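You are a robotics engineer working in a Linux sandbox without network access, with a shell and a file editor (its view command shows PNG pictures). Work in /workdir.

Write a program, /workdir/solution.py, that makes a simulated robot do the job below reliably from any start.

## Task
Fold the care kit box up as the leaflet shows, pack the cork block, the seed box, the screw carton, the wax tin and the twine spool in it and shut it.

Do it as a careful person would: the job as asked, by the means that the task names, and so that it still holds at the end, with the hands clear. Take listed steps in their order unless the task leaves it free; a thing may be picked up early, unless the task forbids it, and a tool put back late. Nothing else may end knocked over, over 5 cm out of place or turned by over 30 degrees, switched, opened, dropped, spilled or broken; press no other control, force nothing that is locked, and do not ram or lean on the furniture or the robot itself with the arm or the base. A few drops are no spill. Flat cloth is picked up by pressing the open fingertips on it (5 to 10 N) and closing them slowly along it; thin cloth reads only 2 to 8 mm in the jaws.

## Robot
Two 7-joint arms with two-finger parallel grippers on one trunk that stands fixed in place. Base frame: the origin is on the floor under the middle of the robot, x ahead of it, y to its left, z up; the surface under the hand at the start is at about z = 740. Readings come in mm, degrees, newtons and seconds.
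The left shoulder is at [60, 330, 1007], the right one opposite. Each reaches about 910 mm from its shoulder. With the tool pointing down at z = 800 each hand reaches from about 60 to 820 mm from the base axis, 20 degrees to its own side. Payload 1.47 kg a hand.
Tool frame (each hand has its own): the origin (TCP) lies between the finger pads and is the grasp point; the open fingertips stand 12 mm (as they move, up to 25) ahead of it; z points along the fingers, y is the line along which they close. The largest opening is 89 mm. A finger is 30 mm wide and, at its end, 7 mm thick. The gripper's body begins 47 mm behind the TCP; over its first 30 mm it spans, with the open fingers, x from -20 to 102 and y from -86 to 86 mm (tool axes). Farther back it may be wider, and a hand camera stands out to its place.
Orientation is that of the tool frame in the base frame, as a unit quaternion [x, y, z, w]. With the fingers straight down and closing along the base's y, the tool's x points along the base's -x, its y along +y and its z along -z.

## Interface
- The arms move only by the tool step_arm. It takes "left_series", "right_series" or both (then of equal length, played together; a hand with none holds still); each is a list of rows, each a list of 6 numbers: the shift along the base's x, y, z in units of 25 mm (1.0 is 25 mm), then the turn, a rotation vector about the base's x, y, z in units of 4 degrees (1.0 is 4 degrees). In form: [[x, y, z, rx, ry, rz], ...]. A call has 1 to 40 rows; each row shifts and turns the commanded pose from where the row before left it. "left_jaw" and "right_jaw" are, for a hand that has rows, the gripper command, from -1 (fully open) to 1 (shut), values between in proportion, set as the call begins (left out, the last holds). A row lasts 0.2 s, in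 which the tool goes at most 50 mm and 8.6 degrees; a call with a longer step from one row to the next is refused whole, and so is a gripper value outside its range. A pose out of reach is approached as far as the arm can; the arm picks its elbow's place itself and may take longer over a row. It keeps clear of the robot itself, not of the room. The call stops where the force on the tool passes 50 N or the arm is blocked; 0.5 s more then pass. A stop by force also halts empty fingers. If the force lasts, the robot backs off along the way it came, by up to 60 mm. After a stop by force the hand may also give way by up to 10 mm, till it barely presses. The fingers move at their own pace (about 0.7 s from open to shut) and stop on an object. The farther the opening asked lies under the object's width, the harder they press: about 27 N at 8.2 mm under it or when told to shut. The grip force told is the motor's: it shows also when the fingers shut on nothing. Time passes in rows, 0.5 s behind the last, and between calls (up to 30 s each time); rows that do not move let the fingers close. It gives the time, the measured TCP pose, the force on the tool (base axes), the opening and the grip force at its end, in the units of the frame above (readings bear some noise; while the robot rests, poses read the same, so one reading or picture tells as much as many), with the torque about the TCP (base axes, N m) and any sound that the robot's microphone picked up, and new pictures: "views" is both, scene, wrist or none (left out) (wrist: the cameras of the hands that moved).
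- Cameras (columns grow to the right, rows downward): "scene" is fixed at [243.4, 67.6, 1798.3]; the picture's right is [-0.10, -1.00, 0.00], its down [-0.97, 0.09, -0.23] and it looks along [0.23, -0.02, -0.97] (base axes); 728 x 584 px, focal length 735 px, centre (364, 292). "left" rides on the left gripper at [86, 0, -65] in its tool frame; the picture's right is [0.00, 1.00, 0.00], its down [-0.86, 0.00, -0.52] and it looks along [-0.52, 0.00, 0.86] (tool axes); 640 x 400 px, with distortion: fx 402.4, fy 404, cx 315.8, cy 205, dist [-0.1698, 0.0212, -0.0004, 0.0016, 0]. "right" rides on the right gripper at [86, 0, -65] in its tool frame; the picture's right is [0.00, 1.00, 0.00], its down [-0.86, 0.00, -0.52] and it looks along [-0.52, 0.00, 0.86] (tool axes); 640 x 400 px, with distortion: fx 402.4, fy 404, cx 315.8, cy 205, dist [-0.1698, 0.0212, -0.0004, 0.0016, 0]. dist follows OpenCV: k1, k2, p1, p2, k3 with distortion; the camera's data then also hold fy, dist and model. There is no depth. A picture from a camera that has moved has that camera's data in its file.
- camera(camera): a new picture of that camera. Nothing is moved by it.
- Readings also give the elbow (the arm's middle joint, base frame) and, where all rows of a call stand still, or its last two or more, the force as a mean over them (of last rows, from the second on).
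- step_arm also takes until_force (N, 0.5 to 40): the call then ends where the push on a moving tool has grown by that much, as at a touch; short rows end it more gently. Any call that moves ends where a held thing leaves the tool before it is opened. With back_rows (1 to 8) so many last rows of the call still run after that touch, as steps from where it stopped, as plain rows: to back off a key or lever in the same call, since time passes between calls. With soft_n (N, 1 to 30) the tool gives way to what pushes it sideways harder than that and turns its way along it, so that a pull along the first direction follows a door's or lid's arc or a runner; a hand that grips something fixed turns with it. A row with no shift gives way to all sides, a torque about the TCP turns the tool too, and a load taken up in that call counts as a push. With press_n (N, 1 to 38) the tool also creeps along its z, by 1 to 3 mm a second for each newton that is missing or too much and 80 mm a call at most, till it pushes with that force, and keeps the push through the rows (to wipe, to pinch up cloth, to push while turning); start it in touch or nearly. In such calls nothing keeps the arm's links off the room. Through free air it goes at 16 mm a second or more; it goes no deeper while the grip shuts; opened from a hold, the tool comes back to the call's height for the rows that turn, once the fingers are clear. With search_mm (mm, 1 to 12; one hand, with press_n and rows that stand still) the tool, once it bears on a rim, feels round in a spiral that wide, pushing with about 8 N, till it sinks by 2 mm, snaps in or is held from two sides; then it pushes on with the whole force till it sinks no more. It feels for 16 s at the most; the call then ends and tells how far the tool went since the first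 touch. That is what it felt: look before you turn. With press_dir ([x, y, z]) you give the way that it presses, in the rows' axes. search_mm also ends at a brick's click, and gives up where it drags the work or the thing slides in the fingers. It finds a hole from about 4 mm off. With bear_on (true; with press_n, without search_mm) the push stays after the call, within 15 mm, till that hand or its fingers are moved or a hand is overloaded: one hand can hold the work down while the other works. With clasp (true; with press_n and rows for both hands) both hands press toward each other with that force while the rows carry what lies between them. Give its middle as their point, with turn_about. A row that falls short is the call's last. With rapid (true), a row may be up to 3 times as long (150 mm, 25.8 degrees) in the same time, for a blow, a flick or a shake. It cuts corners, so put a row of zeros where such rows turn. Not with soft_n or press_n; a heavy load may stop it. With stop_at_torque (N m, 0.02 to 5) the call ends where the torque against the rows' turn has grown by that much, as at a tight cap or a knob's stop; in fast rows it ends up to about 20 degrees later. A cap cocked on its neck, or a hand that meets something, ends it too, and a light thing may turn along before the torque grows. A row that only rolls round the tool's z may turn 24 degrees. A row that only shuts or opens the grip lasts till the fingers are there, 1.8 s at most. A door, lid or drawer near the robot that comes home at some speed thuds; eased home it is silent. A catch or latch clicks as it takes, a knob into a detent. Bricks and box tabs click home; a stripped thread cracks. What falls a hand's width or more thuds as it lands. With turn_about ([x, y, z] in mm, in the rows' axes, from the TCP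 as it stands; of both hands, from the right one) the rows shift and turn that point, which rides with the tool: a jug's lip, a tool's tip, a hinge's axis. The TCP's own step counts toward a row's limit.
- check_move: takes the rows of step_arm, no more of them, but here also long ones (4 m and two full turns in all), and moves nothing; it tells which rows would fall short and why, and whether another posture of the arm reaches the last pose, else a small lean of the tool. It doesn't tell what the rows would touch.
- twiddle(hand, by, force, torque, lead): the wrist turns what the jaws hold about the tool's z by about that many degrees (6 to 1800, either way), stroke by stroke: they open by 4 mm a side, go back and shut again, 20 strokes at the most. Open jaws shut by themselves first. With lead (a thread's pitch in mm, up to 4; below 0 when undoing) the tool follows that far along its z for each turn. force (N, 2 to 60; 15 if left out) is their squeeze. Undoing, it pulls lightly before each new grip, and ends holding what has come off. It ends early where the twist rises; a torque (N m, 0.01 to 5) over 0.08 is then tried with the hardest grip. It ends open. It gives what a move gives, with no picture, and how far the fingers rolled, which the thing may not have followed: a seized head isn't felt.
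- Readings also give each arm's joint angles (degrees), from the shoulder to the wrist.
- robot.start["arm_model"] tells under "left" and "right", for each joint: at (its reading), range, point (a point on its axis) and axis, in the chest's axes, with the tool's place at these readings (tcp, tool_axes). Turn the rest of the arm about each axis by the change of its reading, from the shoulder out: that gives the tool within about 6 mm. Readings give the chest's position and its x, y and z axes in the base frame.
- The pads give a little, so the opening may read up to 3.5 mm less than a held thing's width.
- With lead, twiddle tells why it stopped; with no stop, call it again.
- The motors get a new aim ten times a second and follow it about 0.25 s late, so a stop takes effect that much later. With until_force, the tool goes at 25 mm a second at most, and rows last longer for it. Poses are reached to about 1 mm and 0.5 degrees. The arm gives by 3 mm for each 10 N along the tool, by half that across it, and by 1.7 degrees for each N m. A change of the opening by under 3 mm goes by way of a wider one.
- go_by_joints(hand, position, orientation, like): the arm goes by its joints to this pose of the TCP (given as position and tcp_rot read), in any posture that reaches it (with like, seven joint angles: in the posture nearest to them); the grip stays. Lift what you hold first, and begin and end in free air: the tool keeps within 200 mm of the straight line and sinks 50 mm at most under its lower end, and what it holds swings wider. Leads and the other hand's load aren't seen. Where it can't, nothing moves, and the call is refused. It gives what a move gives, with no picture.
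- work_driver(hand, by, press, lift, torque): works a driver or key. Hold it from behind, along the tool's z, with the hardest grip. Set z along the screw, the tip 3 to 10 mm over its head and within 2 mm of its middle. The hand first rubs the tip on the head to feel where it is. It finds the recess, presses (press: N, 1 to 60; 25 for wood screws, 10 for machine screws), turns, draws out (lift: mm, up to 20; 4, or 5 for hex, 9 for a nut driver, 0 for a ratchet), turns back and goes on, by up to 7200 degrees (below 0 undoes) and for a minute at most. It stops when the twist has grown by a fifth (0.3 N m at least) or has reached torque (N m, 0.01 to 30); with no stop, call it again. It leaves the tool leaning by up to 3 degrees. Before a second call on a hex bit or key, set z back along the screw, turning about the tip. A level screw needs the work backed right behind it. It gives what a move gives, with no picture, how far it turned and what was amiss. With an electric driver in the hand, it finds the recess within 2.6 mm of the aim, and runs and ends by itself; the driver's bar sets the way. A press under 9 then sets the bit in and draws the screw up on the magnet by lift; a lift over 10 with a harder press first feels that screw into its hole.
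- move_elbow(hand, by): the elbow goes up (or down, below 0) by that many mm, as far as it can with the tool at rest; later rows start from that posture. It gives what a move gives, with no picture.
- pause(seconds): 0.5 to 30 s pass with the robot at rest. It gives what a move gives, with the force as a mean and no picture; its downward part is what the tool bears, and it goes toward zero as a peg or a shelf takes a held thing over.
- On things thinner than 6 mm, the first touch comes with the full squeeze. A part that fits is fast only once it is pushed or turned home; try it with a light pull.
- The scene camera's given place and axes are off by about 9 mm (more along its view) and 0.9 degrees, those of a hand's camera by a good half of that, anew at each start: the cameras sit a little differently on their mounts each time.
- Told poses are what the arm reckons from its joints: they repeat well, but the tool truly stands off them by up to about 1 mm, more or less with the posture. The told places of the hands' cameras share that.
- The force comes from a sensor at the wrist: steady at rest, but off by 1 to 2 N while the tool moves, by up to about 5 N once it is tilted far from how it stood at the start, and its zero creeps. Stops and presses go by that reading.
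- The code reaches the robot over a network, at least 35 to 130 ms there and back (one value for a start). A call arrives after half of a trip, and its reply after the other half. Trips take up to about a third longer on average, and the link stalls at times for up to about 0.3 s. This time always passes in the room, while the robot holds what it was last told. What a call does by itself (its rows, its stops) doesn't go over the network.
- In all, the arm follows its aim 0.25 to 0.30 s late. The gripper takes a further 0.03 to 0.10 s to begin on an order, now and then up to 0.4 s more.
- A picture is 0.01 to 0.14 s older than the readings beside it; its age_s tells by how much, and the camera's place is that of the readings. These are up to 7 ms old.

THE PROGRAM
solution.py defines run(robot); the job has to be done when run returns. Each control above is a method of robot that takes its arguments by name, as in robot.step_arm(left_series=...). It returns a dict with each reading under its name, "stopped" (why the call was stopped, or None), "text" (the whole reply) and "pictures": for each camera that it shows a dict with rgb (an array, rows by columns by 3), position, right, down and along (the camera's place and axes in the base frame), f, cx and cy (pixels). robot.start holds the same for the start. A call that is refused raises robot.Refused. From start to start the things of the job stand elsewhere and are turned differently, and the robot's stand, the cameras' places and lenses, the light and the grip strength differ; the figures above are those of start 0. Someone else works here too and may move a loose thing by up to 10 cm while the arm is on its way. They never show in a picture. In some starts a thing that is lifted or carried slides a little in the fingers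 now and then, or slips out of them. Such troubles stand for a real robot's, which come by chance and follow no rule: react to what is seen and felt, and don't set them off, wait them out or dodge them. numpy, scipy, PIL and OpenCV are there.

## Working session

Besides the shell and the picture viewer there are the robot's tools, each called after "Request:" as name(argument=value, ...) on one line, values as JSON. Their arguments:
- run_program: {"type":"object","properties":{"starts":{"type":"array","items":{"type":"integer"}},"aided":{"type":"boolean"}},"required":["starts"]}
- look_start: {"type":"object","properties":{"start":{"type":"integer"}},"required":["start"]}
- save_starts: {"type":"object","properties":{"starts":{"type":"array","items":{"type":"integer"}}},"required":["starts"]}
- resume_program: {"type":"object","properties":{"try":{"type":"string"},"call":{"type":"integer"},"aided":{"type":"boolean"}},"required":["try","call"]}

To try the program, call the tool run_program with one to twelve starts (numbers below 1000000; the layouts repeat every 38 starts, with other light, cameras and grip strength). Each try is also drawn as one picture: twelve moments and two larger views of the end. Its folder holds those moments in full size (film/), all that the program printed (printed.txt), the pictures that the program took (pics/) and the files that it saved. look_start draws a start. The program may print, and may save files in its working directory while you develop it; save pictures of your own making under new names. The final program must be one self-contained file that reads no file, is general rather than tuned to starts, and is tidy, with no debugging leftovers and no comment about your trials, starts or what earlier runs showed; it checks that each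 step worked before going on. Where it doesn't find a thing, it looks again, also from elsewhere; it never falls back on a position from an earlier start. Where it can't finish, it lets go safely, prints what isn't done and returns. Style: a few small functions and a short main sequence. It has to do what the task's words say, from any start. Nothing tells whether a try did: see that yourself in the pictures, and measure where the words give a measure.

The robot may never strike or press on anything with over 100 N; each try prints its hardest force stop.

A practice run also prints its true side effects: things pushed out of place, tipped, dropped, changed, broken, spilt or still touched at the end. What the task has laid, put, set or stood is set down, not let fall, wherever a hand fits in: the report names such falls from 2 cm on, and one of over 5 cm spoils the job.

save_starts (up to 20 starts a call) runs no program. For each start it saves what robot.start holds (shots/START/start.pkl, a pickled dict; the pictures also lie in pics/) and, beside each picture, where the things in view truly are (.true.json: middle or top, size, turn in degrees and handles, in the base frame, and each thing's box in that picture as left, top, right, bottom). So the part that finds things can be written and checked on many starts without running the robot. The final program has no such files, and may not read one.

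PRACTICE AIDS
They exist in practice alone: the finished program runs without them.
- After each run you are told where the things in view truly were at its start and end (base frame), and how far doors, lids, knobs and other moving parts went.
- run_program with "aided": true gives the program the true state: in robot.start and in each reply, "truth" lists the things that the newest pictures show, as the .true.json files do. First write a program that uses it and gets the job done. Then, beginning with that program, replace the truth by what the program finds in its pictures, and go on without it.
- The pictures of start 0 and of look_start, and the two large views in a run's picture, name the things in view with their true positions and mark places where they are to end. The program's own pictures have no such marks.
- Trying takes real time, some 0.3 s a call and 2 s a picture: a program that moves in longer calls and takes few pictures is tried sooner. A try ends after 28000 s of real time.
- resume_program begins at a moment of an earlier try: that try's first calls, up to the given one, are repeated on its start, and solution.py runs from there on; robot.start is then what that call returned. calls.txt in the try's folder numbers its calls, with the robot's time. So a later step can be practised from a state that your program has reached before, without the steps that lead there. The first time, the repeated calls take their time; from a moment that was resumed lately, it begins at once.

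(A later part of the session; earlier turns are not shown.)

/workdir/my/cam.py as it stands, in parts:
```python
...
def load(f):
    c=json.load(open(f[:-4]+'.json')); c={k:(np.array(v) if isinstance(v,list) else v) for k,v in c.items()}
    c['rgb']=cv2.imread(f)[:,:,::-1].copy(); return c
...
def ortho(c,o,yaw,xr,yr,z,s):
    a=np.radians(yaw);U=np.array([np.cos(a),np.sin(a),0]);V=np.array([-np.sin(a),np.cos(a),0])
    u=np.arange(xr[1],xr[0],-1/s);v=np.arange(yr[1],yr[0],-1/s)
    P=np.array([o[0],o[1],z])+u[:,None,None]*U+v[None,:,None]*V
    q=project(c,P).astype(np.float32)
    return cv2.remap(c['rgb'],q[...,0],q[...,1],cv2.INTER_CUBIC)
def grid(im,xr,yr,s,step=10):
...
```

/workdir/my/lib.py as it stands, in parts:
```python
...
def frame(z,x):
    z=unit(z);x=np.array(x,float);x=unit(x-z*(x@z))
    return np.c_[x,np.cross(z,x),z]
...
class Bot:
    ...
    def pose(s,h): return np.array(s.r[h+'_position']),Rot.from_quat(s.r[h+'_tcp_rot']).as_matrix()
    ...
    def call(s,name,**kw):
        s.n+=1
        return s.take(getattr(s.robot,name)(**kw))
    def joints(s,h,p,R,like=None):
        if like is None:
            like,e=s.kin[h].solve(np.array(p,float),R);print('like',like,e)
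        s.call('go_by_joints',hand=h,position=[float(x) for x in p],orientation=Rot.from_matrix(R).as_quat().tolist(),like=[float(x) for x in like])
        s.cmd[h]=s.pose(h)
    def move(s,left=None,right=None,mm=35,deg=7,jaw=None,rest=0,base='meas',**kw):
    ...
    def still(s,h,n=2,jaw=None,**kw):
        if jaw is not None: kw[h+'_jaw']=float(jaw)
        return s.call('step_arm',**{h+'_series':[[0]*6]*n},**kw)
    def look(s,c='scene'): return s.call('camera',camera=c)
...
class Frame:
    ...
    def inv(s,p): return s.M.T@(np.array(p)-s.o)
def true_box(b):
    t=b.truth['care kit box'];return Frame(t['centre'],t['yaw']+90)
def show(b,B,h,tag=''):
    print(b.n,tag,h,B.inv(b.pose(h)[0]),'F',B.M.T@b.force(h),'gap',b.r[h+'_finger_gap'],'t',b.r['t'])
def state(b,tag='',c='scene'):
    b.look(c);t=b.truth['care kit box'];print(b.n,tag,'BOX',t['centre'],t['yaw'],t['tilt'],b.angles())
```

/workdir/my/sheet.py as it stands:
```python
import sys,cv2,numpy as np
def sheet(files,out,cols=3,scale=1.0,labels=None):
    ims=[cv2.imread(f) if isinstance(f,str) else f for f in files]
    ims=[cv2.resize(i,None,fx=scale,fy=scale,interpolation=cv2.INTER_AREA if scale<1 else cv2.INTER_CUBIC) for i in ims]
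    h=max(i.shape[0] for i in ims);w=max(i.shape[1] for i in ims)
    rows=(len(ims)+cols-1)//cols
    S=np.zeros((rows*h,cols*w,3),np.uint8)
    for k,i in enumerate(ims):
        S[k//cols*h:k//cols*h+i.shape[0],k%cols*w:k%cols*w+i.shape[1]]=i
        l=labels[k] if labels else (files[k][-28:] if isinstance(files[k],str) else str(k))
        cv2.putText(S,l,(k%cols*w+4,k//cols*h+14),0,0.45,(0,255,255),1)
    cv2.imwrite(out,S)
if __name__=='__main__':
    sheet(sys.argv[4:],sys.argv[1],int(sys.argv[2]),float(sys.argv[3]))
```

Request:
run_program(starts=[5], aided=true)

```text
start 5: the program ran to its end; ended at 28 s after 14 calls; force stops 0; side effects: kit is still touched; picture: runs/005_start5/film.png
truly, at the start (base frame, mm): care kit box middle [447.0, -149.0, 741.0], turned -103.0 degrees; cork block middle [489.0, 184.0, 763.0], turned 35.0 degrees; care kit box inside top [449.0, -150.0, 743.0], turned -103.0 degrees; seed box middle [401.0, 234.0, 762.0], turned 36.0 degrees; screw carton middle [483.0, 284.0, 765.0], turned 27.0 degrees; wax tin middle [497.0, 82.0, 763.0], turned 32.0 degrees; twine spool middle [578.0, 133.0, 767.0], turned 32.0 degrees; care kit box lid middle [629.0, -192.0, 741.0], turned to -0.0 degrees (shut 90.0, open 0.0); care kit box right lid wing middle [606.0, -303.0, 741.0], turned to 0.0 degrees (shut 90.0, open 0.0); care kit box back wall middle [541.0, -171.0, 741.0], turned to -0.0 degrees (shut 90.0, open 0.0); care kit box right back ear middle [512.0, -291.0, 741.0], turned to 0.0 degrees (shut 90.0, open 0.0); care kit box lid flap middle [713.0, -212.0, 741.0], turned to 0.0 degrees (shut 90.0, open 0.0); care kit box left lid wing middle [657.0, -82.0, 741.0], turned to 0.0 degrees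 (shut 90.0, open 0.0); care kit box right side middle [419.0, -269.0, 741.0], turned to 0.0 degrees (shut 90.0, open 0.0); care kit box left back ear middle [568.0, -51.0, 741.0], turned to 0.0 degrees (shut 90.0, open 0.0); goods board middle [491.0, 182.0, 746.0], turned 32.0 degrees
truly, at the end (base frame, mm): care kit box middle [449.0, -152.0, 741.0], turned -103.0 degrees; cork block middle [489.0, 184.0, 763.0], turned 35.0 degrees; care kit box inside top [451.0, -152.0, 743.0], turned -103.0 degrees; screw carton middle [483.0, 284.0, 765.0], turned 27.0 degrees; wax tin middle [497.0, 82.0, 763.0], turned 32.0 degrees; twine spool middle [578.0, 133.0, 767.0], turned 32.0 degrees; care kit box right side middle [421.0, -272.0, 742.0], turned to 0.0 degrees (shut 90.0, open 0.0); care kit box left side middle [477.0, -32.0, 742.0], turned to 0.1 degrees (shut 90.0, open 0.0); care kit box front wall middle [356.0, -130.0, 742.0], turned to 0.0 degrees (shut 90.0, open 0.0); care kit box back wall middle [542.0, -174.0, 741.0], turned to 0.0 degrees (shut 90.0, open 0.0); care kit box right front ear middle [326.0, -249.0, 742.0], turned to -0.0 degrees (shut 90.0, open 0.0); care kit box right back ear middle [514.0, -293.0, 742.0], turned to 0.1 degrees (shut 90.0, open 0.0); care kit box left back ear middle [570.0, -54.0, 742.0], turned to 0.1 degrees (shut 90.0, open 0.0); care kit box wall top middle [332.0, -124.0, 742.0], turned to -0.0 degrees (shut 90.0, open 0.0); care kit box left front ear middle [382.0, -10.0, 742.0], turned to 0.0 degrees (shut 90.0, open 0.0); care kit box inner wall middle [308.0, -119.0, 742.0], turned to -0.0 degrees (shut 90.0, open 0.0)
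truly, parts that move: care kit box lid turns from 90 (shut) to 0 (open) degrees: -0 at the start, -0 to -0 on the way, -0 at the end; care kit box right lid wing turns from 90 (shut) to 0 (open) degrees: 0 at the start, 0 to 0 on the way, 0 at the end; care kit box back wall turns from 90 (shut) to 0 (open) degrees: -0 at the start, -0 to -0 on the way, 0 at the end; care kit box right back ear turns from 90 (shut) to 0 (open) degrees: 0 at the start, 0 to 0.1 on the way, 0.1 at the end; care kit box lid flap turns from 90 (shut) to 0 (open) degrees: 0 at the start, 0 to 0 on the way, 0 at the end; care kit box left lid wing turns from 90 (shut) to 0 (open) degrees: 0 at the start, 0 to 0 on the way, 0 at the end; care kit box right side turns from 90 (shut) to 0 (open) degrees: 0 at the start, 0 to 0 on the way, 0 at the end; care kit box left back ear turns from 90 (shut) to 0 (open) degrees: 0 at the start, 0 to 0.1 on the way, 0.1 at the end
0.13, 0.109]
left_contact_force: [-2.2, 3.8, 14.0]
left_mean force: [-2.42, 4.14, 12.76]
left_still pressing with: 15
left_wrist_torque: [0.16, -0.04, 0.03]
left_finger_gap: 0.0
left_grip_force: 22.1
left_joint angles: [42.9, 34.2, 2.1, 107.5, 30.3, 31.2, 96.3]
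left_elbow: [211.0, 187.0, 1219.9]
right_position: [407.5, -319.3, 785.6]
right_tcp_rot: [-0.623, 0.782, 0.001, 0.003]
right_contact_force: [0.2, 0.0, 0.0]
right_mean force: [0.04, -0.15, 0.07]
right_wrist_torque: [0.01, 0.03, 0.0]
right_finger_gap: 0.0
right_grip_force: 22.8
right_joint angles: [3.7, -1.3, -2.1, 154.1, 0.4, 27.0, 104.2]
right_elbow: [106.0, -328.8, 1300.9]
left joints allow a turn about the tool's z of: [330.0, -90.0]
chest position: [-0.2, 0.2, 1006.8]
chest axes: [[1.0, 0.0, 0.0003], [0.0, 1.0, -0.0001], [-0.0003, 0.0001, 1.0]]
   ! stopped in row 9 (right hand): the force on the tool changed by as much as was asked; the commanded pose now lies on the row's line, as far along as the tool got
   stopped: stopped in row 9 (right hand): the force on the tool changed by as much as was asked; the commanded pose now lies on the row's line, as far along as the tool got
6 touch right [  -0.3 -174.7   24.4] F [0.2 0.  0.1] gap 0.0 t 21.3
7  right [  -0.3 -174.7   24.5] F [ 0.2 -0.   0. ] gap 0.0 t 22.3
8 up right [  -0.3 -174.7   24.5] F [ 0.1 -0.1  0.1] gap 0.0 t 23.7
9 up right [  -0.6 -174.6   25.6] F [ 0.  -0.1  0.2] gap 0.0 t 25.2
10 up right [  -0.5 -174.6   25.6] F [ 0.  -0.   0.2] gap 0.0 t 26.6
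11 up right [  -0.5 -174.6   25.6] F [ 0.1 -0.   0.2] gap 0.0 t 28.0
t: 28.0
left_position: [457.7, -113.0, 770.4]
left_tcp_rot: [0.771, 0.613, -0.13, 0.109]
left_contact_force: [-1.7, 3.5, 13.9]
left_mean force: [-1.85, 3.48, 13.77]
left_still pressing with: 15
left_wrist_torque: [0.14, -0.02, 0.02]
left_finger_gap: 0.0
left_grip_force: 21.6
left_joint angles: [42.9, 34.2, 2.1, 107.5, 30.3, 31.1, 96.3]
left_elbow: [211.0, 187.0, 1219.9]
right_position: [407.2, -319.0, 765.6]
right_tcp_rot: [-0.623, 0.782, 0.001, 0.003]
right_contact_force: [0.1, -0.2, 0.2]
right_mean force: [0.06, -0.05, 0.2]
right_wrist_torque: [0.03, 0.02, 0.0]
right_finger_gap: 0.0
right_grip_force: 22.7
right_joint angles: [3.8, 2.7, -2.0, 154.4, 0.8, 22.7, 103.9]
right_elbow: [125.8, -327.1, 1297.1]
right joints allow a turn about the tool's z of: [70.0, -280.0]
chest position: [-0.2, 0.2, 1006.8]
chest axes: [[1.0, 0.0, 0.0002], [0.0, 1.0, -0.0001], [-0.0002, 0.0001, 1.0]]
12  BOX [449.0, -152.0, 741.0] -103.0 0 {}
```

```bash
cd /workdir; head -30 runs/005_start5/printed.txt | cut -c1-200 | grep -v -E "^(left|right|chest)"; cat > my/e1.py <<'E'
def run(robot):
    b=Bot(robot);print(list(robot.start.keys()));state(b);B=true_box(b)
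    DR=frame([0,0,-1],[0,-1,0])
    show(b,B,'right');z=B.inv(b.pose('right')[0])[2]
    b.move(right=B([0,-150,z+.3],DR),mm=2,until_force=4,rest=0);show(b,B,'right','edge')
    b.still('right',3);show(b,B,'right')
    v0=B.inv(b.pose('right')[0])[1]
    b.cmd['right']=B([0,v0,z],DR)
    for th in (0,10,20,30,45,60,75,90):
        a=np.radians(th)
        b.move(right=B([0,v0+1.5+43.5*(1-np.cos(a))-1.5*np.sin(a),z+min(43.5*np.sin(a)*.8,22)],DR),mm=2,rest=3,base='cmd');show(b,B,'right',th);show(b,B,'left');state(b)
    b.move(right=B([0,-170,40],DR),mm=10,rest=3);state(b,'released')
    b.call('pause',seconds=10);state(b,'10 s')
E
cat my/lib.py my/e1.py > solution.py
```

```text
like [ 29.1   3.2  -9.3 111.5  21.9  64.6  87.5] 0.014143174099551396
like [  5.6 -22.   -3.6 143.3  -1.6  58.7 106. ] 0.03886144919512857
   ! stopped in row 10 (left hand): the force on the tool changed by as much as was asked; the commanded pose now lies on the row's line, as far along as the tool got
   stopped: stopped in row 10 (left hand): the force on the tool changed by as much as was asked; the commanded pose now lies on the row's line, as far along as the tool got
4 touch left [-0.3 40.  30.9] F [0.  0.  0.3] gap 0.0 t 16.5
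5 press left [ 2.3 37.6 30.4] F [-3.3  3.5 12.8] gap 0.0 t 18.7
t: 18.7
   ! stopped in row 9 (right hand): the force on the tool changed by as much as was asked; the commanded pose now lies on the row's line, as far along as the tool got
```

Request:
resume_program(try="runs/005_start5", call=7, aided=true)

```text
start 5: the program ran to its end; ended at 56 s after 23 calls; force stops 0; side effects: kit is still touched; picture: runs/006_start5/film.png
truly, at the start (base frame, mm): care kit box middle [447.0, -149.0, 741.0], turned -103.0 degrees; cork block middle [489.0, 184.0, 763.0], turned 35.0 degrees; care kit box inside top [449.0, -150.0, 743.0], turned -103.0 degrees; seed box middle [401.0, 234.0, 762.0], turned 36.0 degrees; screw carton middle [483.0, 284.0, 765.0], turned 27.0 degrees; wax tin middle [497.0, 82.0, 763.0], turned 32.0 degrees; twine spool middle [578.0, 133.0, 767.0], turned 32.0 degrees; care kit box lid middle [629.0, -192.0, 741.0], turned to -0.0 degrees (shut 90.0, open 0.0); care kit box right lid wing middle [606.0, -303.0, 741.0], turned to 0.0 degrees (shut 90.0, open 0.0); care kit box back wall middle [541.0, -171.0, 741.0], turned to -0.0 degrees (shut 90.0, open 0.0); care kit box right back ear middle [512.0, -291.0, 741.0], turned to 0.0 degrees (shut 90.0, open 0.0); care kit box lid flap middle [713.0, -212.0, 741.0], turned to 0.0 degrees (shut 90.0, open 0.0); care kit box left lid wing middle [657.0, -82.0, 741.0], turned to 0.0 degrees (shut 90.0, open 0.0); care kit box right side middle [419.0, -269.0, 741.0], turned to 0.0 degrees (shut 90.0, open 0.0); care kit box left back ear middle [568.0, -51.0, 741.0], turned to 0.0 degrees (shut 90.0, open 0.0); goods board middle [491.0, 182.0, 746.0],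 turned 32.0 degrees
truly, at the end (base frame, mm): care kit box middle [449.0, -152.0, 741.0], turned -103.0 degrees; cork block middle [489.0, 184.0, 763.0], turned 35.0 degrees; care kit box inside top [451.0, -153.0, 743.0], turned -103.0 degrees; seed box middle [401.0, 234.0, 762.0], turned 36.0 degrees; screw carton middle [483.0, 284.0, 765.0], turned 27.0 degrees; wax tin middle [497.0, 82.0, 763.0], turned 32.0 degrees; twine spool middle [578.0, 133.0, 767.0], turned 32.0 degrees; care kit box right side middle [421.0, -272.0, 742.0], turned to 0.1 degrees (shut 90.0, open 0.0); care kit box left side middle [478.0, -32.0, 742.0], turned to 0.1 degrees (shut 90.0, open 0.0); care kit box front wall middle [356.0, -130.0, 742.0], turned to 0.0 degrees (shut 90.0, open 0.0); care kit box back wall middle [543.0, -174.0, 741.0], turned to 0.0 degrees (shut 90.0, open 0.0); care kit box right back ear middle [514.0, -294.0, 742.0], turned to 0.1 degrees (shut 90.0, open 0.0); care kit box right front ear middle [326.0, -250.0, 742.0], turned to -0.0 degrees (shut 90.0, open 0.0); care kit box left back ear middle [570.0, -54.0, 742.0], turned to 0.1 degrees (shut 90.0, open 0.0); care kit box wall top middle [332.0, -125.0, 742.0], turned to -0.0 degrees (shut 90.0, open 0.0); care kit box left front ear middle [382.0, -10.0, 742.0], turned to 0.0 degrees (shut 90.0, open 0.0)
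truly, parts that move: care kit box lid turns from 90 (shut) to 0 (open) degrees: -0 at the start, -0 to -0 on the way, -0 at the end; care kit box right lid wing turns from 90 (shut) to 0 (open) degrees: 0 at the start, 0 to 0 on the way, 0 at the end; care kit box back wall turns from 90 (shut) to 0 (open) degrees: -0 at the start, -0 to -0 on the way, 0 at the end; care kit box right back ear turns from 90 (shut) to 0 (open) degrees: 0 at the start, 0 to 0.1 on the way, 0.1 at the end; care kit box lid flap turns from 90 (shut) to 0 (open) degrees: 0 at the start, 0 to 0 on the way, 0 at the end; care kit box left lid wing turns from 90 (shut) to 0 (open) degrees: 0 at the start, 0 to 0 on the way, 0 at the end; care kit box right side turns from 90 (shut) to 0 (open) degrees: 0 at the start, 0 to 5.4 on the way, 0.1 at the end; care kit box left back ear turns from 90 (shut) to 0 (open) degrees: 0 at the start, 0 to 0.1 on the way, 0.1 at the end
, 'left_mean force', 'left_still pressing with', 'left_wrist_torque', 'left_finger_gap', 'left_grip_force', 'left_joint angles', 'left_elbow', 'right_position', 'right_tcp_rot', 'right_contact_force', 'right_mean force', 'right_wrist_torque', 'right_finger_gap', 'right_grip_force', 'right_joint angles', 'right_elbow', "right joints allow a turn about the tool's z of", 'chest position', 'chest axes', 'truth', 'pictures', 'arm_model']
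1  BOX [449.0, -152.0, 741.0] -103.0 0 {}
1  right [  -3.1 -172.3   24.6] F [ 0.2 -0.   0. ] gap 0.0 t 22.3
   ! stopped in row 9 (right hand): the force on the tool changed by as much as was asked; the commanded pose now lies on the row's line, as far along as the tool got
   stopped: stopped in row 9 (right hand): the force on the tool changed by as much as was asked; the commanded pose now lies on the row's line, as far along as the tool got
2 edge right [  -0.8 -159.1   24.3] F [ 0.4 -0.5 -0.3] gap 0.0 t 24.7
3  right [  -0.9 -159.1   24.4] F [ 0.2 -0.5  0. ] gap 0.0 t 25.9
4 0 right [  -0.9 -159.1   24.4] F [-0.7 -2.1  0.5] gap 0.0 t 27.4
4  left [-0.3 39.7 30.6] F [-2.5  3.  13.8] gap 0.0 t 27.4
5  BOX [449.0, -152.0, 741.0] -103.0 0 {}
6 10 right [  -1.3 -158.9   29.5] F [ 0.3 -3.4 -1.5] gap 0.0 t 29.4
6  left [-0.3 39.7 30.6] F [-2.6  3.  13.9] gap 0.0 t 29.4
7  BOX [449.0, -152.0, 741.0] -103.0 0 {'right side': 5.4}
8 20 right [  -1.  -156.1   36.3] F [-0.1 -0.1 -0.2] gap 0.0 t 31.5
8  left [-0.3 39.8 30.6] F [-2.6  2.9 13.8] gap 0.0 t 31.5
9  BOX [449.0, -152.0, 741.0] -103.0 0 {}
10 30 right [  -0.8 -153.5   41.6] F [-0.  -0.1  0.1] gap 0.0 t 33.6
10  left [-0.3 39.8 30.6] F [-2.4  2.9 13.9] gap 0.0 t 33.6
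11  BOX [449.0, -152.0, 741.0] -103.0 0 {}
12 45 right [  -0.6 -146.8   46.1] F [ 0. -0.  0.] gap 0.0 t 35.9
12  left [-0.2 39.7 30.6] F [-2.3  2.8 13.8] gap 0.0 t 35.9
13  BOX [449.0, -152.0, 741.0] -103.0 0 {}
14 60 right [  -1.  -138.    46.4] F [-0.2 -0.1 -0.1] gap 0.0 t 38.1
14  left [-0.2 39.7 30.6] F [-2.2  2.8 13.8] gap 0.0 t 38.1
15  BOX [449.0, -152.0, 741.0] -103.0 0 {}
16 75 right [  -0.4 -127.6   46.5] F [-0.  -0.2  0. ] gap 0.0 t 40.6
16  left [-0.2 39.7 30.6] F [-2.2  2.8 13.8] gap 0.0 t 40.6
17  BOX [449.0, -152.0, 741.0] -103.0 0 {}
18 90 right [  -1.3 -116.4   46.5] F [-0.  -0.  -0.1] gap 0.0 t 43.1
18  left [-0.2 39.6 30.6] F [-3.2  3.6 15.5] gap 0.0 t 43.1
19  BOX [449.0, -152.0, 741.0] -103.0 0 {}
21 released BOX [449.0, -152.0, 741.0] -103.0 0 {}
23 10 s BOX [449.0, -152.0, 741.0] -103.0 0 {}
```

```bash
cd /workdir; cat > my/e1.py <<'E'
def run(robot):
    b=Bot(robot);state(b);B=true_box(b)
    DR=frame([0,0,-1],[0,-1,0])
    b.still('left',8,press_n=30,bear_on=True,press_dir=[0,0,-1]);show(b,B,'left','press')
    state(b);B=true_box(b)
    z=B.inv(b.pose('right')[0])[2]
    b.move(right=B([0,-150,z],DR),mm=2,until_force=4,rest=0);show(b,B,'right','edge')
    v0=B.inv(b.pose('right')[0])[1]
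    b.cmd['right']=B([0,v0,z],DR)
    pre=4
    def P(th):
        a=np.radians(th)
        return B([0,v0+43.5-(43.5-pre)*np.cos(a)-1.0*np.sin(a),z+(43.5-pre)*np.sin(a)],DR)
    for th in (0,10,20,30,45):
        b.move(right=[P(max(0,th-5)),P(th)],mm=4,rest=3,base='cmd');show(b,B,'right',th);show(b,B,'left');state(b)
    b.move(right=B([0,-170,60],DR),mm=10,rest=3);state(b,'released')
    b.call('pause',seconds=10);state(b,'10 s')
E
cat my/lib.py my/e1.py > solution.py
```

```text
(no output)
```

Request:
resume_program(try="runs/005_start5", call=7, aided=true)

```text
start 5: the program ran to its end; ended at 47 s after 18 calls; force stops 0; side effects: kit is still touched; picture: runs/007_start5/film.png
truly, at the start (base frame, mm): care kit box middle [447.0, -149.0, 741.0], turned -103.0 degrees; cork block middle [489.0, 184.0, 763.0], turned 35.0 degrees; care kit box inside top [449.0, -150.0, 743.0], turned -103.0 degrees; seed box middle [401.0, 234.0, 762.0], turned 36.0 degrees; screw carton middle [483.0, 284.0, 765.0], turned 27.0 degrees; wax tin middle [497.0, 82.0, 763.0], turned 32.0 degrees; twine spool middle [578.0, 133.0, 767.0], turned 32.0 degrees; care kit box lid middle [629.0, -192.0, 741.0], turned to -0.0 degrees (shut 90.0, open 0.0); care kit box right lid wing middle [606.0, -303.0, 741.0], turned to 0.0 degrees (shut 90.0, open 0.0); care kit box back wall middle [541.0, -171.0, 741.0], turned to -0.0 degrees (shut 90.0, open 0.0); care kit box right back ear middle [512.0, -291.0, 741.0], turned to 0.0 degrees (shut 90.0, open 0.0); care kit box lid flap middle [713.0, -212.0, 741.0], turned to 0.0 degrees (shut 90.0, open 0.0); care kit box left lid wing middle [657.0, -82.0, 741.0], turned to 0.0 degrees (shut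 90.0, open 0.0); care kit box right side middle [419.0, -269.0, 741.0], turned to 0.0 degrees (shut 90.0, open 0.0); care kit box left back ear middle [568.0, -51.0, 741.0], turned to 0.0 degrees (shut 90.0, open 0.0); goods board middle [491.0, 182.0, 746.0], turned 32.0 degrees
truly, at the end (base frame, mm): care kit box middle [450.0, -153.0, 741.0], turned -103.0 degrees; cork block middle [489.0, 184.0, 763.0], turned 35.0 degrees; care kit box inside top [452.0, -154.0, 743.0], turned -103.0 degrees; screw carton middle [483.0, 284.0, 765.0], turned 27.0 degrees; wax tin middle [497.0, 82.0, 763.0], turned 32.0 degrees; twine spool middle [578.0, 133.0, 767.0], turned 32.0 degrees; care kit box right side middle [422.0, -273.0, 742.0], turned to 0.1 degrees (shut 90.0, open 0.0); care kit box left side middle [479.0, -34.0, 742.0], turned to 0.1 degrees (shut 90.0, open 0.0); care kit box front wall middle [357.0, -131.0, 742.0], turned to 0.0 degrees (shut 90.0, open 0.0); care kit box back wall middle [544.0, -175.0, 741.0], turned to 0.1 degrees (shut 90.0, open 0.0); care kit box right back ear middle [515.0, -295.0, 742.0], turned to 0.1 degrees (shut 90.0, open 0.0); care kit box right front ear middle [327.0, -251.0, 742.0], turned to -0.0 degrees (shut 90.0, open 0.0); care kit box left back ear middle [571.0, -56.0, 742.0], turned to 0.1 degrees (shut 90.0, open 0.0); care kit box wall top middle [333.0, -126.0, 742.0], turned to -0.0 degrees (shut 90.0, open 0.0); care kit box left front ear middle [383.0, -11.0, 742.0], turned to 0.0 degrees (shut 90.0, open 0.0); care kit box inner wall middle [309.0, -120.0, 742.0], turned to -0.0 degrees (shut 90.0, open 0.0)
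truly, parts that move: care kit box lid turns from 90 (shut) to 0 (open) degrees: -0 at the start, -0 to -0 on the way, -0 at the end; care kit box right lid wing turns from 90 (shut) to 0 (open) degrees: 0 at the start, 0 to 0 on the way, 0 at the end; care kit box back wall turns from 90 (shut) to 0 (open) degrees: -0 at the start, -0 to 0.1 on the way, 0.1 at the end; care kit box right back ear turns from 90 (shut) to 0 (open) degrees: 0 at the start, 0 to 0.1 on the way, 0.1 at the end; care kit box lid flap turns from 90 (shut) to 0 (open) degrees: 0 at the start, 0 to 0 on the way, 0 at the end; care kit box left lid wing turns from 90 (shut) to 0 (open) degrees: 0 at the start, 0 to 0 on the way, 0 at the end; care kit box right side turns from 90 (shut) to 0 (open) degrees: 0 at the start, 0 to 0.1 on the way, 0.1 at the end; care kit box left back ear turns from 90 (shut) to 0 (open) degrees: 0 at the start, 0 to 0.1 on the way, 0.1 at the end
1  BOX [449.0, -152.0, 741.0] -103.0 0 {}
2 press left [-0.1 39.6 30.4] F [-9.7  7.6 28.4] gap 0.0 t 24.6
3  BOX [449.0, -152.0, 741.0] -103.0 0 {}
   ! stopped in row 2 (right hand): the force on the tool changed by as much as was asked; the commanded pose now lies on the row's line, as far along as the tool got
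   stopped: stopped in row 2 (right hand): the force on the tool changed by as much as was asked; the commanded pose now lies on the row's line, as far along as the tool got
4 edge right [  -3.1 -172.    24.9] F [-0.1 -0.2 -0.2] gap 0.0 t 25.7
5 0 right [  -3.5 -168.2   24.6] F [-0.2 -0.2  0.5] gap 0.0 t 27.4
5  left [ 0.1 39.6 30.1] F [-9.8  7.5 29.5] gap 0.0 t 27.4
6  BOX [450.0, -152.0, 741.0] -103.0 0 {}
7 10 right [  -3.  -167.3   31. ] F [-0. -0.  0.] gap 0.0 t 29.0
7  left [ 0.2 39.6 30.1] F [-9.6  7.3 29.3] gap 0.0 t 29.0
8  BOX [450.0, -153.0, 741.0] -103.0 0 {}
9 20 right [  -3.1 -165.8   37.9] F [-0.  -0.1  0.1] gap 0.0 t 30.7
9  left [ 0.2 39.5 30.1] F [-9.4  7.2 29.1] gap 0.0 t 30.7
10  BOX [450.0, -153.0, 741.0] -103.0 0 {}
11 30 right [  -3.2 -163.4   44. ] F [-0.1 -0.1 -0. ] gap 0.0 t 32.4
11  left [ 0.3 39.4 30.1] F [-9.1  7.1 29. ] gap 0.0 t 32.4
12  BOX [450.0, -153.0, 741.0] -103.0 0 {}
13 45 right [  -2.9 -157.1   52.3] F [-0.1 -0.1 -0. ] gap 0.0 t 34.3
13  left [ 0.5 39.3 30.1] F [-8.9  6.9 28.8] gap 0.0 t 34.3
14  BOX [450.0, -153.0, 741.0] -103.0 0 {}
16 released BOX [450.0, -153.0, 741.0] -103.0 0 {}
18 10 s BOX [450.0, -153.0, 741.0] -103.0 0 {}
```

```bash
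cd /workdir; cat > my/e1.py <<'E'
def run(robot):
    b=Bot(robot);state(b);B=true_box(b)
    DR=frame([0,0,-1],[0,-1,0])
    b.still('left',8,press_n=30,bear_on=True,press_dir=[0,0,-1]);show(b,B,'left','press')
    state(b);B=true_box(b)
    z=24.8;v0=-159
    b.move(right=[B([0,-170,26],DR),B([0,-163,z],DR)],mm=4,rest=2);show(b,B,'right','edge')
    pre=4
    def P(th):
        a=np.radians(th)
        return B([0,v0+43.5-(43.5-pre)*np.cos(a)-1.0*np.sin(a),z+(43.5-pre)*np.sin(a)],DR)
    for th in (0,10,20,30,45):
        b.move(right=[P(max(0,th-5)),P(th)],mm=4,rest=3,base='cmd');show(b,B,'right',th);show(b,B,'left');state(b)
    b.move(right=B([0,-170,60],DR),mm=10,rest=3);state(b,'released')
    b.call('pause',seconds=10);state(b,'10 s')
E
cat my/lib.py my/e1.py > solution.py
```

```text
(no output)
```

Request:
resume_program(try="runs/005_start5", call=7, aided=true)

```text
start 5: the program ran to its end; ended at 48 s after 18 calls; force stops 0; side effects: kit is still touched; picture: runs/008_start5/film.png
truly, at the start (base frame, mm): care kit box middle [447.0, -149.0, 741.0], turned -103.0 degrees; cork block middle [489.0, 184.0, 763.0], turned 35.0 degrees; care kit box inside top [449.0, -150.0, 743.0], turned -103.0 degrees; seed box middle [401.0, 234.0, 762.0], turned 36.0 degrees; screw carton middle [483.0, 284.0, 765.0], turned 27.0 degrees; wax tin middle [497.0, 82.0, 763.0], turned 32.0 degrees; twine spool middle [578.0, 133.0, 767.0], turned 32.0 degrees; care kit box lid middle [629.0, -192.0, 741.0], turned to -0.0 degrees (shut 90.0, open 0.0); care kit box right lid wing middle [606.0, -303.0, 741.0], turned to 0.0 degrees (shut 90.0, open 0.0); care kit box back wall middle [541.0, -171.0, 741.0], turned to -0.0 degrees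 (shut 90.0, open 0.0); care kit box right back ear middle [512.0, -291.0, 741.0], turned to 0.0 degrees (shut 90.0, open 0.0); care kit box lid flap middle [713.0, -212.0, 741.0], turned to 0.0 degrees (shut 90.0, open 0.0); care kit box left lid wing middle [657.0, -82.0, 741.0], turned to 0.0 degrees (shut 90.0, open 0.0); care kit box right side middle [419.0, -269.0, 741.0], turned to 0.0 degrees (shut 90.0, open 0.0); care kit box left back ear middle [568.0, -51.0, 741.0], turned to 0.0 degrees (shut 90.0, open 0.0); goods board middle [491.0, 182.0, 746.0], turned 32.0 degrees
truly, at the end (base frame, mm): care kit box middle [450.0, -153.0, 741.0], turned -103.0 degrees; cork block middle [489.0, 184.0, 763.0], turned 35.0 degrees; care kit box inside top [452.0, -153.0, 743.0], turned -103.0 degrees; screw carton middle [483.0, 284.0, 765.0], turned 27.0 degrees; wax tin middle [497.0, 82.0, 763.0], turned 32.0 degrees; twine spool middle [578.0, 133.0, 767.0], turned 32.0 degrees; care kit box right side middle [422.0, -272.0, 747.0], turned to 15.2 degrees (shut 90.0, open 0.0); care kit box left side middle [479.0, -33.0, 742.0], turned to 0.1 degrees (shut 90.0, open 0.0); care kit box front wall middle [357.0, -131.0, 742.0], turned to 0.0 degrees (shut 90.0, open 0.0); care kit box back wall middle [544.0, -175.0, 741.0], turned to 0.1 degrees (shut 90.0, open 0.0); care kit box right back ear middle [515.0, -294.0, 747.0], turned to 0.1 degrees (shut 90.0, open 0.0); care kit box right front ear middle [327.0, -249.0, 747.0], turned to -0.0 degrees (shut 90.0, open 0.0); care kit box left back ear middle [571.0, -55.0, 742.0], turned to 0.1 degrees (shut 90.0, open 0.0); care kit box wall top middle [333.0, -125.0, 742.0], turned to -0.0 degrees (shut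 90.0, open 0.0); care kit box left front ear middle [384.0, -11.0, 742.0], turned to 0.0 degrees (shut 90.0, open 0.0); care kit box inner wall middle [309.0, -120.0, 742.0], turned to -0.0 degrees (shut 90.0, open 0.0)
truly, parts that move: care kit box lid turns from 90 (shut) to 0 (open) degrees: -0 at the start, -0 to -0 on the way, -0 at the end; care kit box right lid wing turns from 90 (shut) to 0 (open) degrees: 0 at the start, 0 to 0 on the way, 0 at the end; care kit box back wall turns from 90 (shut) to 0 (open) degrees: -0 at the start, -0 to 0.1 on the way, 0.1 at the end; care kit box right back ear turns from 90 (shut) to 0 (open) degrees: 0 at the start, 0 to 0.1 on the way, 0.1 at the end; care kit box lid flap turns from 90 (shut) to 0 (open) degrees: 0 at the start, 0 to 0 on the way, 0 at the end; care kit box left lid wing turns from 90 (shut) to 0 (open) degrees: 0 at the start, 0 to 0 on the way, 0 at the end; care kit box right side turns from 90 (shut) to 0 (open) degrees: 0 at the start, 0 to 39.7 on the way, 15.2 at the end; care kit box left back ear turns from 90 (shut) to 0 (open) degrees: 0 at the start, 0 to 0.1 on the way, 0.1 at the end
1  BOX [449.0, -152.0, 741.0] -103.0 0 {}
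2 press left [-0.1 39.6 30.4] F [-9.7  7.6 28.4] gap 0.0 t 24.6
3  BOX [449.0, -152.0, 741.0] -103.0 0 {}
4 edge right [   0.5 -163.2   24.6] F [-0.1 -0.  -0.1] gap 0.0 t 26.5
5 0 right [   0.4 -159.4   24.4] F [ 0.7 -8.1  0.8] gap 0.0 t 28.6
5  left [ 0.1 39.5 30.2] F [-9.8  7.7 29.4] gap 0.0 t 28.6
6  BOX [450.0, -152.0, 741.0] -103.0 0 {}
7 10 right [   0.6 -158.9   29.7] F [  1.8 -10.2  -1.2] gap 0.0 t 30.2
7  left [ 0.2 39.6 30.2] F [-9.8  7.8 29.4] gap 0.0 t 30.2
8  BOX [450.0, -152.0, 741.0] -103.0 0 {'right side': 7.1}
9 20 right [  -0.2 -157.8   36.1] F [ 1.9 -9.6 -2.5] gap 0.0 t 31.9
9  left [ 0.2 39.6 30.2] F [-9.7  7.8 29.5] gap 0.0 t 31.9
10  BOX [450.0, -152.0, 741.0] -103.0 0 {'right side': 14.5}
11 30 right [   0.  -155.3   43.3] F [  0.7 -11.6  -0.1] gap 0.0 t 33.6
11  left [ 0.3 39.6 30.2] F [-9.4  7.8 29.4] gap 0.0 t 33.6
12  BOX [450.0, -152.0, 741.0] -103.0 0 {'right side': 24.0}
13 45 right [  -0.1 -149.    53.1] F [ -1.2 -12.3   4.3] gap 0.0 t 35.5
13  left [ 0.4 39.6 30.2] F [-9.1  7.6 29.1] gap 0.0 t 35.5
14  BOX [450.0, -152.0, 741.0] -103.0 0 {'right side': 39.7}
16 released BOX [450.0, -152.0, 741.0] -103.0 0 {'right side': 15.2}
18 10 s BOX [450.0, -153.0, 741.0] -103.0 0 {'right side': 15.2}
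```

```bash
cd /workdir; cat > my/maps.py <<'E'
import sys;sys.path.insert(0,'my')
from cam import *
from sheet import sheet
ims=[]
for i in range(28):
    xr,yr=[250,1000],[-650,450];s=.42
    acc=None
    for cn in ('scene','left','right'):
        c=load(f'shots/{i}/pics/000_{cn}.png')
        if cn!='scene':
            c['rgb'][285:]=0
        im=ortho(c,[0,0],0,xr,yr,740,s)
        if acc is None: acc=im
        else:
            m=cv2.erode((im.sum(2)>0).astype(np.uint8),np.ones((3,3)))>0;acc[m]=im[m]
    acc=np.ascontiguousarray(acc[:,:,::-1])
    for x in range(300,1000,100): cv2.line(acc,(0,int((xr[1]-x)*s)),(acc.shape[1],int((xr[1]-x)*s)),(0,0,255) if x==400 else (120,120,120),1)
    for y in range(-600,450,100): cv2.line(acc,(int((yr[1]-y)*s),0),(int((yr[1]-y)*s),acc.shape[0]),(0,0,255) if y==0 else (120,120,120),1)
    ims.append(acc)
sheet(ims,'my/a.png',4,1)
E
python3 my/maps.py
cat > my/e1.py <<'E'
def run(robot):
    b=Bot(robot)
    b.joints('left',[420,250,1080],frame([0,-.6,-1],[0,-1,0]))
    b.joints('right',[420,-250,900],frame([0,1,-.0001],[0,0,1]))
    RL=frame([0,0,-1],[0,-1,0])@frame([-.52,0,.86],[.86,0,.52]).T
    def cam(p): return (np.array(p)-RL@[86,0,-65],RL)
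    b.move(right=([420,0,880],frame([0,1,0],[0,0,1])),left=cam([420,-20,1130]),rest=2);print(b.pose('right'),b.pose('left'));b.look('left')
    for j in (0,1):
        b.still('right',5,jaw=j);b.look('left');print(b.pose('right'))
    b.move(right=([420,0,880],frame([0,1,0],[1,0,0])),rest=2);print(b.pose('right'));b.look('left')
    import pickle;pickle.dump(b.r,open('r.pkl','wb'))
E
cat my/lib.py my/e1.py > solution.py
```

```text
(no output)
```

View /workdir/my/a.png

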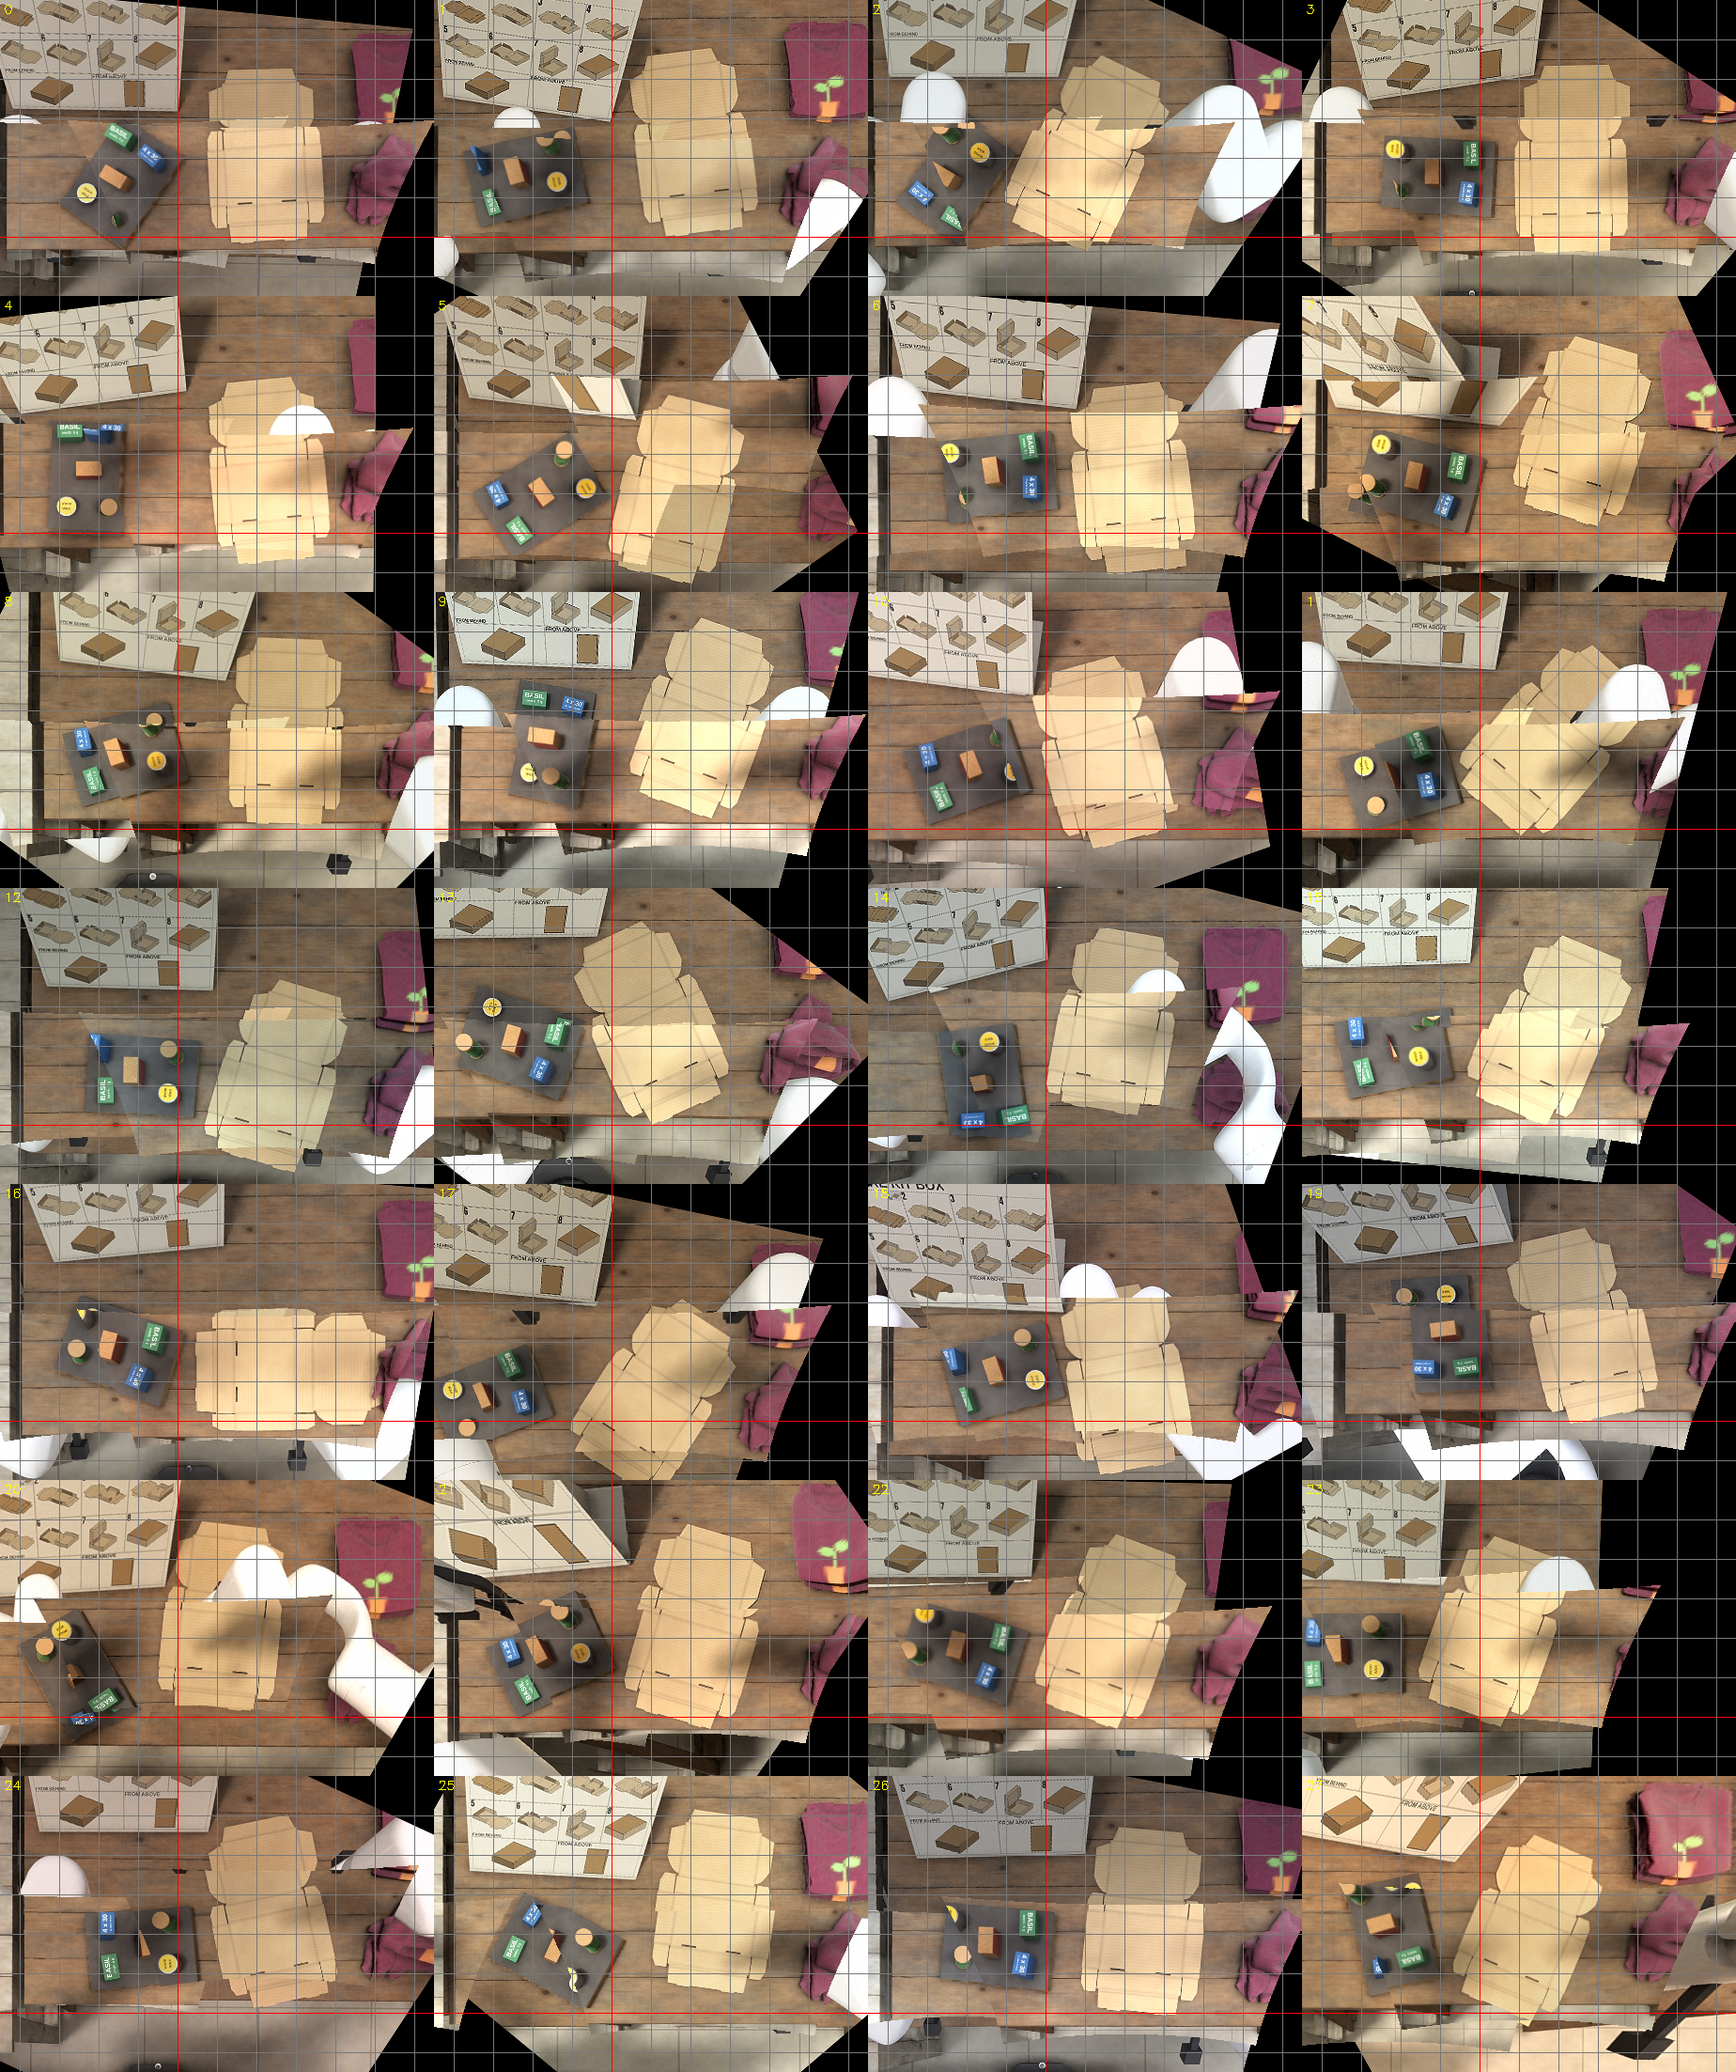

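Request:
run_program(starts=[6], aided=true)

```text
start 6: the program ran to its end; ended at 15 s after 10 calls; force stops 0; side effects: none; picture: runs/009_start6/film.png
truly, at the start (base frame, mm): care kit box middle [490.0, -221.0, 741.0], turned -83.0 degrees; cork block middle [534.0, 109.0, 763.0], turned -172.0 degrees; care kit box inside top [492.0, -220.0, 743.0], turned -83.0 degrees; seed box middle [590.0, 24.0, 762.0], turned -171.0 degrees; screw carton middle [494.0, 17.0, 765.0], turned -180.0 degrees; wax tin middle [573.0, 203.0, 763.0], turned -175.0 degrees; twine spool middle [477.0, 194.0, 767.0], turned -175.0 degrees; goods board middle [533.0, 111.0, 746.0], turned -175.0 degrees; care kit box front wall middle [395.0, -232.0, 741.0], turned to -0.0 degrees (shut 90.0, open 0.0); care kit box left front ear middle [378.0, -110.0, 741.0], turned to -0.0 degrees (shut 90.0, open 0.0); care kit box wall top middle [370.0, -235.0, 741.0], turned to -0.0 degrees (shut 90.0, open 0.0); care kit box left side middle [476.0, -98.0, 741.0], turned to 0.0 degrees (shut 90.0, open 0.0); care kit box inner wall middle [346.0, -237.0, 741.0], turned to -0.0 degrees (shut 90.0, open 0.0); care kit box back wall middle [585.0, -210.0, 741.0], turned to -0.0 degrees (shut 90.0, open 0.0); care kit box left back ear middle [570.0, -88.0, 741.0], turned to 0.0 degrees (shut 90.0, open 0.0); care kit box right front ear middle [407.0, -354.0, 741.0], turned to -0.0 degrees (shut 90.0, open 0.0)
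truly, at the end (base frame, mm): care kit box middle [490.0, -221.0, 741.0], turned -83.0 degrees; cork block middle [534.0, 109.0, 763.0], turned -172.0 degrees; care kit box inside top [492.0, -220.0, 743.0], turned -83.0 degrees; seed box middle [590.0, 24.0, 762.0], turned -171.0 degrees; screw carton middle [494.0, 17.0, 765.0], turned -180.0 degrees; wax tin middle [573.0, 203.0, 763.0], turned -175.0 degrees; twine spool middle [477.0, 194.0, 767.0], turned -175.0 degrees; care kit box left side middle [476.0, -98.0, 741.0], turned to 0.0 degrees (shut 90.0, open 0.0); care kit box left front ear middle [378.0, -110.0, 741.0], turned to -0.0 degrees (shut 90.0, open 0.0); goods board middle [533.0, 111.0, 746.0], turned -175.0 degrees; care kit box left back ear middle [570.0, -88.0, 741.0], turned to 0.0 degrees (shut 90.0, open 0.0); care kit box front wall middle [395.0, -232.0, 741.0], turned to -0.0 degrees (shut 90.0, open 0.0); care kit box wall top middle [370.0, -235.0, 741.0], turned to -0.0 degrees (shut 90.0, open 0.0); care kit box inner wall middle [346.0, -237.0, 741.0], turned to -0.0 degrees (shut 90.0, open 0.0); care kit box left lid wing middle [665.0, -86.0, 741.0], turned to 0.0 degrees (shut 90.0, open 0.0); care kit box back wall middle [585.0, -210.0, 741.0], turned to -0.0 degrees (shut 90.0, open 0.0)
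truly, parts that move: care kit box front wall turns from 90 (shut) to 0 (open) degrees: -0 at the start, -0 to -0 on the way, -0 at the end; care kit box left front ear turns from 90 (shut) to 0 (open) degrees: -0 at the start, -0 to -0 on the way, -0 at the end; care kit box wall top turns from 90 (shut) to 0 (open) degrees: -0 at the start, -0 to -0 on the way, -0 at the end; care kit box left side turns from 90 (shut) to 0 (open) degrees: 0 at the start, 0 to 0 on the way, 0 at the end; care kit box inner wall turns from 90 (shut) to 0 (open) degrees: -0 at the start, -0 to -0 on the way, -0 at the end; care kit box back wall turns from 90 (shut) to 0 (open) degrees: -0 at the start, -0 to -0 on the way, -0 at the end; care kit box left back ear turns from 90 (shut) to 0 (open) degrees: 0 at the start, 0 to 0 on the way, 0 at the end; care kit box right front ear turns from 90 (shut) to 0 (open) degrees: -0 at the start, -0 to -0 on the way, -0 at the end
like [  2.3 -22.8  -7.2 125.2  28.5  81.1 -99.7] 0.03947150728971636
like [ -26.6   23.5    0.   133.1   65.3  100.2 -158.9] 0.1157413597473372
(array([420. ,  -0.5, 881.1]), array([[ 0.,  1.,  0.],
       [ 0., -0.,  1.],
       [ 1., -0., -0.]])) (array([ 419.9,   20.2, 1030.1]), array([[ 0. , -1. ,  0. ],
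       [-0.9,  0. , -0.5],
       [ 0.5,  0. , -0.9]]))
(array([420. ,  -0.6, 881.1]), array([[ 0.,  1.,  0.],
       [ 0., -0.,  1.],
       [ 1., -0., -0.]]))
(array([420. ,  -0.6, 881.1]), array([[ 0.,  1.,  0.],
       [ 0., -0.,  1.],
       [ 1., -0., -0.]]))
(array([419.8,  -0.4, 879.1]), array([[ 1.,  0., -0.],
       [-0.,  0.,  1.],
       [ 0., -1.,  0.]]))
```

```bash
cd /workdir; python3 -c "
import sys,glob;sys.path.insert(0,'my')
from cam import *
from sheet import sheet
ims=[]
for k,f in enumerate(sorted(glob.glob('runs/009_start6/pics/*left.png'))[1:]):
    c=load(f)
    xr,yr=[-190,40],[-110,110]
    ims.append(grid(ortho(c,[420,-.5],90,xr,yr,881+(12 if k<3 else 0),3),xr,yr,3)[:,:,::-1].copy())
sheet([ims[0],ims[2],ims[3]],'my/a.png',3,1)
"
```

```text
(no output)
```

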